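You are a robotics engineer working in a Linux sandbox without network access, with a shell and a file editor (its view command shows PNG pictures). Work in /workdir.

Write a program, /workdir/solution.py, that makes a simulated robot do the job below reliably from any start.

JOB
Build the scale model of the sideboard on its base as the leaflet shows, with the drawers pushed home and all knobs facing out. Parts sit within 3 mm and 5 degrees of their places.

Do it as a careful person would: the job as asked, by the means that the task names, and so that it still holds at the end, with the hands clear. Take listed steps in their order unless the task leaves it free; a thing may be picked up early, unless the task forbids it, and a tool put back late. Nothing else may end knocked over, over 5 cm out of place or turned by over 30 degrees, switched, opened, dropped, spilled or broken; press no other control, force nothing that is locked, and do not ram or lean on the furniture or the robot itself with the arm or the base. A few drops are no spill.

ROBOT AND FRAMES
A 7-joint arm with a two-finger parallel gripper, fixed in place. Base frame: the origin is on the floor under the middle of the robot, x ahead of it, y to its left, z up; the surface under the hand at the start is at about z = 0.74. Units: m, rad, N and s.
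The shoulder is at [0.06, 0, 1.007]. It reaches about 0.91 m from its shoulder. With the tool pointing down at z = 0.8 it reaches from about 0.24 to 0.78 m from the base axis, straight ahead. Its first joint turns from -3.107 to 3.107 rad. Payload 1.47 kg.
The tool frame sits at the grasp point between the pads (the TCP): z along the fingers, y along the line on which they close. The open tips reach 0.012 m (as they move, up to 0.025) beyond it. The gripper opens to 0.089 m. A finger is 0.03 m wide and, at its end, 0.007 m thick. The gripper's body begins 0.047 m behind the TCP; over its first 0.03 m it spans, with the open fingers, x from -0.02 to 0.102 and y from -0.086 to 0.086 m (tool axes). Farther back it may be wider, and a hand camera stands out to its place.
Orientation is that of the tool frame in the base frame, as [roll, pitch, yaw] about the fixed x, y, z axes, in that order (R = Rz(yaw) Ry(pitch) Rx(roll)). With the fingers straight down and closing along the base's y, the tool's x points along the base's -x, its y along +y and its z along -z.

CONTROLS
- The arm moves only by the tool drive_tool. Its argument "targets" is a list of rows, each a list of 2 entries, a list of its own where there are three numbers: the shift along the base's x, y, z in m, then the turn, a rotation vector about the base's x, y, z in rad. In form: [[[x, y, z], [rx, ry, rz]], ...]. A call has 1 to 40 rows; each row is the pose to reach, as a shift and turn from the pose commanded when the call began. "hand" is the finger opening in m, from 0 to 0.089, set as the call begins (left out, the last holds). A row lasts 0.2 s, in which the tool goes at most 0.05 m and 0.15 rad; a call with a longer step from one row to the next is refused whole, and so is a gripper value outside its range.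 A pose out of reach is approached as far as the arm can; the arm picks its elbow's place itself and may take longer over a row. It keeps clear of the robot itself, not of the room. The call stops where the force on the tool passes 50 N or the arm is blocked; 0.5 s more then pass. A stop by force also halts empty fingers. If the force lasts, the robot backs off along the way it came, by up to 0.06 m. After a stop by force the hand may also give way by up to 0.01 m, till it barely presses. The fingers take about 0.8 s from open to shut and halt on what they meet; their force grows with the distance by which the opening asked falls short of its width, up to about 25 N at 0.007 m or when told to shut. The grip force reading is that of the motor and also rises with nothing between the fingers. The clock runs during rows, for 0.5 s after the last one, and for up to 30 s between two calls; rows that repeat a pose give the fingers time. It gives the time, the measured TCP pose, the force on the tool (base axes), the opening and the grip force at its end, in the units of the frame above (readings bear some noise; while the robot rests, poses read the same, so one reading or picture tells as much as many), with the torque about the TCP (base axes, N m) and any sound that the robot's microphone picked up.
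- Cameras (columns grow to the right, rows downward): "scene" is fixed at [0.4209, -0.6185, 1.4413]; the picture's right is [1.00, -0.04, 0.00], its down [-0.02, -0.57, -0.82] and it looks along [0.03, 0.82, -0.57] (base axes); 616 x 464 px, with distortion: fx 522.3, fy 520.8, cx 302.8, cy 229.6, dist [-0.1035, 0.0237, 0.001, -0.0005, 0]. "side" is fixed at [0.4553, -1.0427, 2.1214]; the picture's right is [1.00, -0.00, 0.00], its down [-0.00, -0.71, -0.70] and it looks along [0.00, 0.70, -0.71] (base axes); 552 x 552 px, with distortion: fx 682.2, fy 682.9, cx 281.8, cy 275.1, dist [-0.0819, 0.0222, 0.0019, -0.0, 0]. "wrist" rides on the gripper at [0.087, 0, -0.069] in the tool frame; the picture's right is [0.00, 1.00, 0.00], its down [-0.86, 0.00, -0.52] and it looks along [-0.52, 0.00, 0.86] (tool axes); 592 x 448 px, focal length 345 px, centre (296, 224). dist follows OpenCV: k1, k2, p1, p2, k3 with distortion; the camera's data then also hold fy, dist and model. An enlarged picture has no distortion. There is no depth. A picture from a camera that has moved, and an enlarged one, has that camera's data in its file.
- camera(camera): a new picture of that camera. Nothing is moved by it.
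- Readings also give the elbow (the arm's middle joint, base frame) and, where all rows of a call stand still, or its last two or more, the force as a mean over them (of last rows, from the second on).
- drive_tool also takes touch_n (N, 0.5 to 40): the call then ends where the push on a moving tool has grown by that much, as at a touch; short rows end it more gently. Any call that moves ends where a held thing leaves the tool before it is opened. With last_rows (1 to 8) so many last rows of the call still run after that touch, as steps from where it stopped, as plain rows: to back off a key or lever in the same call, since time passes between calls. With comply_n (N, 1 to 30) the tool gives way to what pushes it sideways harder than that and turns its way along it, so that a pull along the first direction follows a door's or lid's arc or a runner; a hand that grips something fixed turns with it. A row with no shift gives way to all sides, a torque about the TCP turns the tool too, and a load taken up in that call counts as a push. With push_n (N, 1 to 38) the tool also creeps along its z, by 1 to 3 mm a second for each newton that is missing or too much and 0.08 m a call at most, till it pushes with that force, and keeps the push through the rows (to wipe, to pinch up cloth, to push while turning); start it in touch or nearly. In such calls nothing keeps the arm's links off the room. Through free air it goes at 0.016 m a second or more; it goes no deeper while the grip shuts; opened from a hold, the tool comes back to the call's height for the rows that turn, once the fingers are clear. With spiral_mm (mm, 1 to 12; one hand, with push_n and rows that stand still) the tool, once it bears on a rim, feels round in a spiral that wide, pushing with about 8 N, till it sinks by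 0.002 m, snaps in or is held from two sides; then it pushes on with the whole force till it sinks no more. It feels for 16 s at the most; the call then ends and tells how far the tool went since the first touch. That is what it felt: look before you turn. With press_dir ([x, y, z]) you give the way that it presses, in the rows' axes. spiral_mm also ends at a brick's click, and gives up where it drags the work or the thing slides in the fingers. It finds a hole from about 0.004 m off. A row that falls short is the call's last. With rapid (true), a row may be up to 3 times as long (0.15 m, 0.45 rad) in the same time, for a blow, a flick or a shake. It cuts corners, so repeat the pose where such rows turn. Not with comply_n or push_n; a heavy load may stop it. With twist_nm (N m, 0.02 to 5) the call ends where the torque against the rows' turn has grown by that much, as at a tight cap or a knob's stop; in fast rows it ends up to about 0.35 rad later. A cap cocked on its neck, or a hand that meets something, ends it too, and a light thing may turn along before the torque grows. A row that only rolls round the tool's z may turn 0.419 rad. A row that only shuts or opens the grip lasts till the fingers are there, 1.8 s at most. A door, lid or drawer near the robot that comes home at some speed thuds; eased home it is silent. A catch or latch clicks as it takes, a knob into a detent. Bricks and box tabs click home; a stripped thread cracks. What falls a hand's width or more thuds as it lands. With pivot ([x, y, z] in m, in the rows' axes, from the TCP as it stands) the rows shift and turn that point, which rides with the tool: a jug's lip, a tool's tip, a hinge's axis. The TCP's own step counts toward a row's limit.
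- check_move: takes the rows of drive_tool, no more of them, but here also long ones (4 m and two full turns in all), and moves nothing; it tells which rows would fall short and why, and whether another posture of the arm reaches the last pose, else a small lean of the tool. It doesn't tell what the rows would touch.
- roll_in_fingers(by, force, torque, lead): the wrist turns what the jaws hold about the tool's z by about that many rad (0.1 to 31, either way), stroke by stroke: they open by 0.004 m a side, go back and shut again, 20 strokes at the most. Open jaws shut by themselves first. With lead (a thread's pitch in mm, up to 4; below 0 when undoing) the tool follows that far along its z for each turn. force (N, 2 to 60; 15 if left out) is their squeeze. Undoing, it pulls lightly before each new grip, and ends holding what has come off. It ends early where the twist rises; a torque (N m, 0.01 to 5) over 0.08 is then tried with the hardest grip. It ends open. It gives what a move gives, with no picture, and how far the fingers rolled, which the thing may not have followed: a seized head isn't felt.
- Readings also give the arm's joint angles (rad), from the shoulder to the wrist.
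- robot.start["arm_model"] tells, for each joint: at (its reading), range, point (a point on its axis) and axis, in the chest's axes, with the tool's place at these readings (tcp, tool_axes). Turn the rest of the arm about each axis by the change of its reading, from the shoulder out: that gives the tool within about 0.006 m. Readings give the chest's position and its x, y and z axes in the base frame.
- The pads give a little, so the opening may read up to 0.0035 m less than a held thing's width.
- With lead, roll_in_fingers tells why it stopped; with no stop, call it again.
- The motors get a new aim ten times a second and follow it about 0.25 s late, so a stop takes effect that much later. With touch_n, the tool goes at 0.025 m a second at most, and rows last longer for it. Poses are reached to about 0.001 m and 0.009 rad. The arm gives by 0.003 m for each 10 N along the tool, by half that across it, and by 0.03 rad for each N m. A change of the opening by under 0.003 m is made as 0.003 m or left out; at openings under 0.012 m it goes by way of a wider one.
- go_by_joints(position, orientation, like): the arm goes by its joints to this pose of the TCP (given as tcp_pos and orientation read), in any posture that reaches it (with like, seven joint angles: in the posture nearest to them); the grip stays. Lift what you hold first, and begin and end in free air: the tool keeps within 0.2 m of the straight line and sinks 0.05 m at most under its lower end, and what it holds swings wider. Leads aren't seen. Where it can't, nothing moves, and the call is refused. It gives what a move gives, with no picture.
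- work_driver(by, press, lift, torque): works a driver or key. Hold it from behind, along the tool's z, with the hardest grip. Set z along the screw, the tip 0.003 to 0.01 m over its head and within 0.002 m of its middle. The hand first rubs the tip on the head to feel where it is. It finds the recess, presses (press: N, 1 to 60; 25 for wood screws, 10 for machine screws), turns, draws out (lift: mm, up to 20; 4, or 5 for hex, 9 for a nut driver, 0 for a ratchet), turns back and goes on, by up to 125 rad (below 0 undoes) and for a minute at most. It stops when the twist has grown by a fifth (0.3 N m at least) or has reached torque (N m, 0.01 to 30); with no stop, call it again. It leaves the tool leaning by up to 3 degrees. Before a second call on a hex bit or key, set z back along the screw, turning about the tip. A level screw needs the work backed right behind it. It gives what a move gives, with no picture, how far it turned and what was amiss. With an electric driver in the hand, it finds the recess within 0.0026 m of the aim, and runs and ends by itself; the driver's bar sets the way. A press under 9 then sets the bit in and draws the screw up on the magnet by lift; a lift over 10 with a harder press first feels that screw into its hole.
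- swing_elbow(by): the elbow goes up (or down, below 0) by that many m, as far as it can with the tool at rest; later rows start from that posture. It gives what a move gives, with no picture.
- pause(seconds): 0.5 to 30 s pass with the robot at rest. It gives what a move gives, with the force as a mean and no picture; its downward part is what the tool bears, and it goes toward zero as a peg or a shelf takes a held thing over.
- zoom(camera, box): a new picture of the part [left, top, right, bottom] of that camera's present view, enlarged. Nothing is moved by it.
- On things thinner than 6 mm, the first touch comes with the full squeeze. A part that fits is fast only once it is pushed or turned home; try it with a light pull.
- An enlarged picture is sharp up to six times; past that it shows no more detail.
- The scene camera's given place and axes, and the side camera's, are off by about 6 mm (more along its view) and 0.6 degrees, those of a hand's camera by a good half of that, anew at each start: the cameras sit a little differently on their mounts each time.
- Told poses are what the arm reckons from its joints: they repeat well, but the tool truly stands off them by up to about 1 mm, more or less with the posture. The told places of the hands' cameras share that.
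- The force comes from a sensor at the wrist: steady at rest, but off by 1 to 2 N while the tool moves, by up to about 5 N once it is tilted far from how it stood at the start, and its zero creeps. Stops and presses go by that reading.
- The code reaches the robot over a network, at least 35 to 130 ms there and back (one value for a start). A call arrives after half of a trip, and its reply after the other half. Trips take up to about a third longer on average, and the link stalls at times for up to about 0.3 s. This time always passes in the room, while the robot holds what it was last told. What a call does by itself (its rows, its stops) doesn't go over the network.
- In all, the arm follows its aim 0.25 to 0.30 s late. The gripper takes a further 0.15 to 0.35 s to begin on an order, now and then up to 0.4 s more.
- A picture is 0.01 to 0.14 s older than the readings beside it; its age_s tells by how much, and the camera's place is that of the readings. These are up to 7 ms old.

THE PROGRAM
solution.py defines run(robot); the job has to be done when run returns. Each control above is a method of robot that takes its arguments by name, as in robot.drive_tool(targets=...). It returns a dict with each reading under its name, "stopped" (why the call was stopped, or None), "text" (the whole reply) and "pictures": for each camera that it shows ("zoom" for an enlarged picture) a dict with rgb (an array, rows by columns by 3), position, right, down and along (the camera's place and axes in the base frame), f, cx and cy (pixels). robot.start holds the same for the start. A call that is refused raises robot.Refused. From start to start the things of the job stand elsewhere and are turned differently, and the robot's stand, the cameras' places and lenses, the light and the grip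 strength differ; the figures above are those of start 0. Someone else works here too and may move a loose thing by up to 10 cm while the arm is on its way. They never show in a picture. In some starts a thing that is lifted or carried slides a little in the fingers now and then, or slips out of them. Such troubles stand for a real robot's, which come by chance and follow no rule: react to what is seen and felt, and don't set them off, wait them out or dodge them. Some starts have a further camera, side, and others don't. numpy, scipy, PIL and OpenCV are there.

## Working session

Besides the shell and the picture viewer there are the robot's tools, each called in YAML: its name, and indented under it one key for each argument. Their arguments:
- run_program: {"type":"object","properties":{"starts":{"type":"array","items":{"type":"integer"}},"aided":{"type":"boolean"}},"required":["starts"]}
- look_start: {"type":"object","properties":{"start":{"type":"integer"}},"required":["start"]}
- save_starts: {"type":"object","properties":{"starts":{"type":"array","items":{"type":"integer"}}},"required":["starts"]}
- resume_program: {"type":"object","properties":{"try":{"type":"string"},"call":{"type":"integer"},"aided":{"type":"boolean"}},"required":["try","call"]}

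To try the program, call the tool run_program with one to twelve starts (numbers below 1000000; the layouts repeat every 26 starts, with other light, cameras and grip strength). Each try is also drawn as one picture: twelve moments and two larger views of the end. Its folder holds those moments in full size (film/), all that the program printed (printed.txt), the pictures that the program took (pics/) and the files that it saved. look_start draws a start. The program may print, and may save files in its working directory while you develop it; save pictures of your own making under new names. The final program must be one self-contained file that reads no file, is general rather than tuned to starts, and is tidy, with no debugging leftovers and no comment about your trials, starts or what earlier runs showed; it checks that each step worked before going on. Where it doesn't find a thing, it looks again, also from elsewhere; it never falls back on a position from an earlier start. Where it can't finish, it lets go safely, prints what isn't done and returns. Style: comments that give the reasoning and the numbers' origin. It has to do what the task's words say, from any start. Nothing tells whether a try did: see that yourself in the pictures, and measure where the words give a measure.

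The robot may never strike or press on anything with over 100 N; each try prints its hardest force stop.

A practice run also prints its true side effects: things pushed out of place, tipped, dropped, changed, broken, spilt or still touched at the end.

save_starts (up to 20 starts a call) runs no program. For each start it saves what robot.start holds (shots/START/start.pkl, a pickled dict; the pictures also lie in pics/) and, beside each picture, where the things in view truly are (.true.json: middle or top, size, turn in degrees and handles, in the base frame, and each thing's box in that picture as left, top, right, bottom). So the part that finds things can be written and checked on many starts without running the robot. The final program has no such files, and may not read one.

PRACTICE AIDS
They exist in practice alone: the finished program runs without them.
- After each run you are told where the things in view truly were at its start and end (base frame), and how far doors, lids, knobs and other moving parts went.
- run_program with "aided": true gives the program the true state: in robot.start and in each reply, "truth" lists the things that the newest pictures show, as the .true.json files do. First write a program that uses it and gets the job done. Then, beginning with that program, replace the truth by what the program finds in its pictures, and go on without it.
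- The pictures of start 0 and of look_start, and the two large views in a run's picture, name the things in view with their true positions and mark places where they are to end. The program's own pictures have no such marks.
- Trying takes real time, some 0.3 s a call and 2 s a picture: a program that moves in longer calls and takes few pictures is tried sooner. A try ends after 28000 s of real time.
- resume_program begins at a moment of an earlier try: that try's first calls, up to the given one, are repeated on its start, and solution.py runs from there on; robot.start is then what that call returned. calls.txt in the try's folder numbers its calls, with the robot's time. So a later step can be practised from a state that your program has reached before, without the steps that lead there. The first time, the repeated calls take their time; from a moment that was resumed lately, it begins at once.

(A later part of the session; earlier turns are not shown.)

View /workdir/v/e2.png

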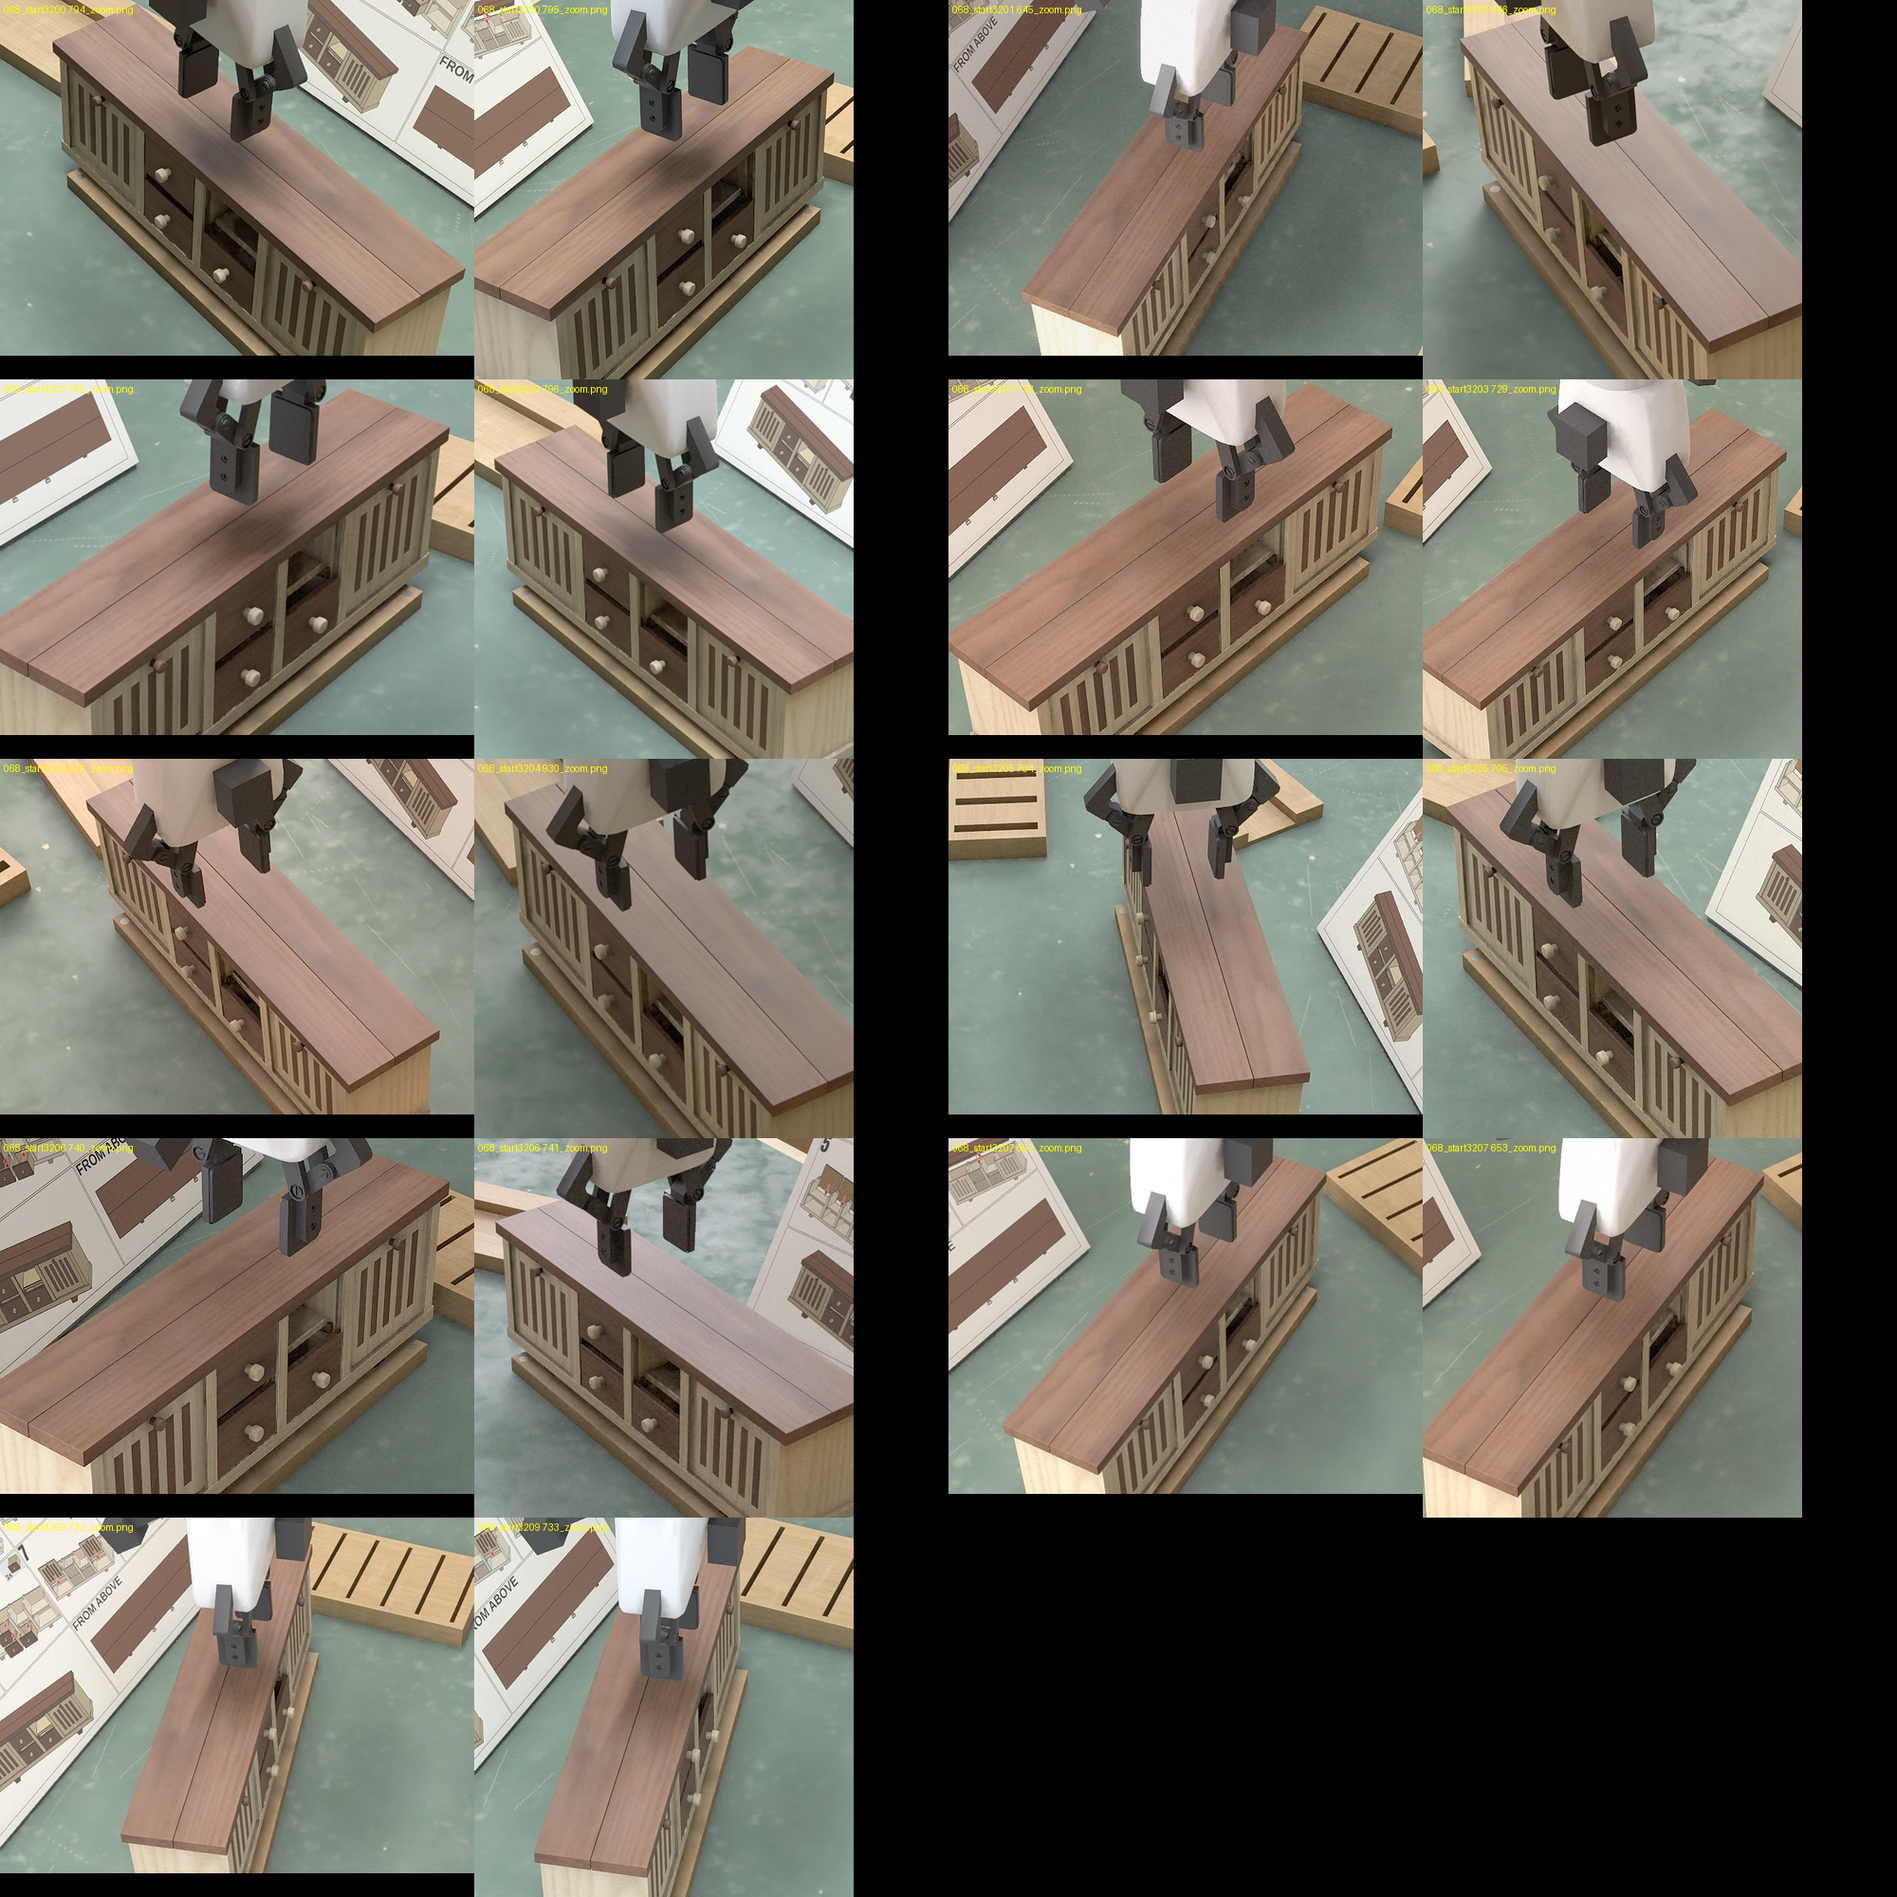

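View /workdir/runs/068_start3208/film.png

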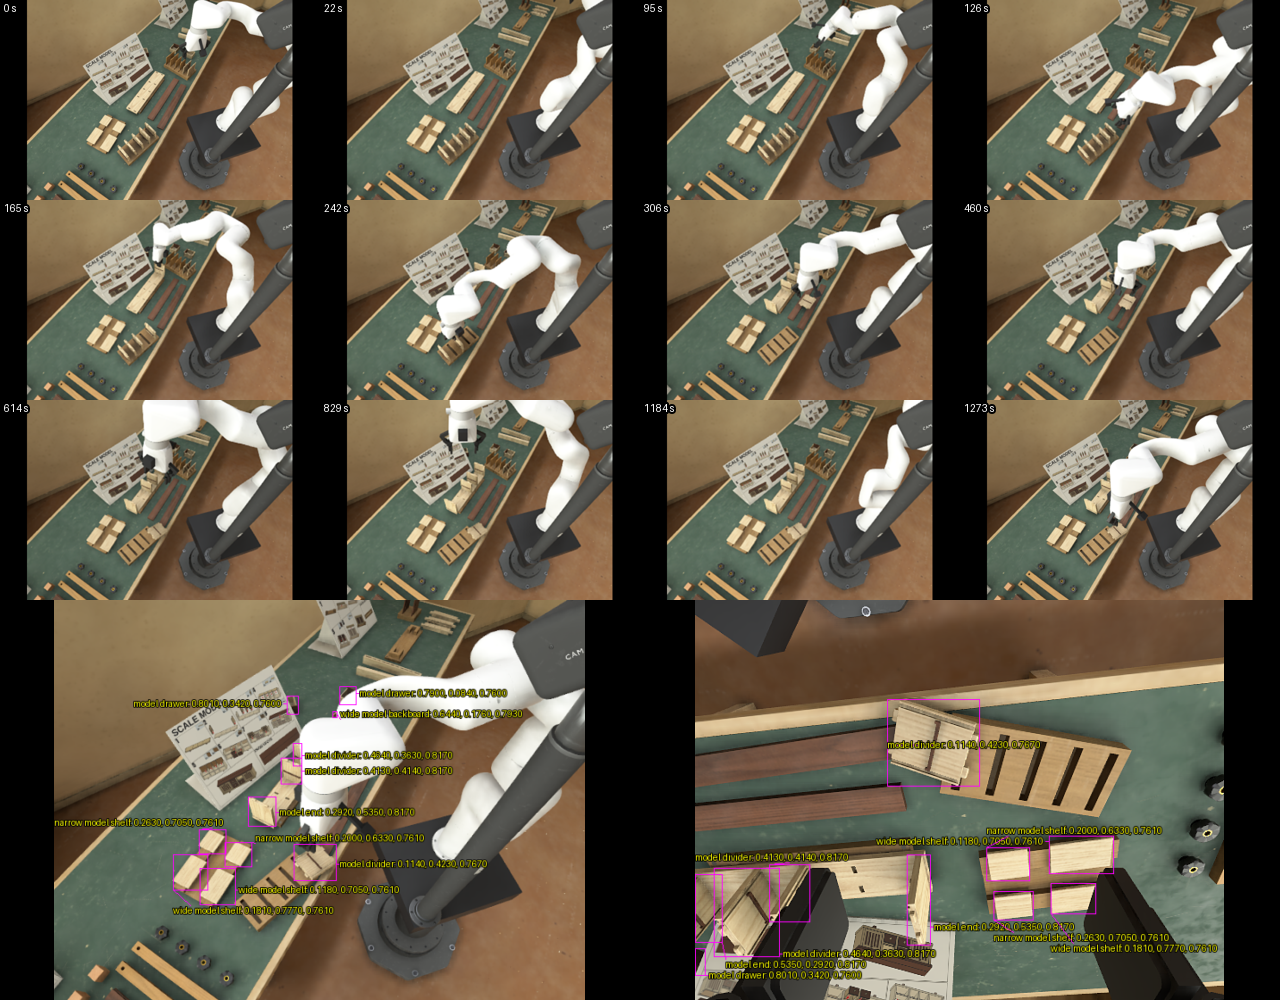

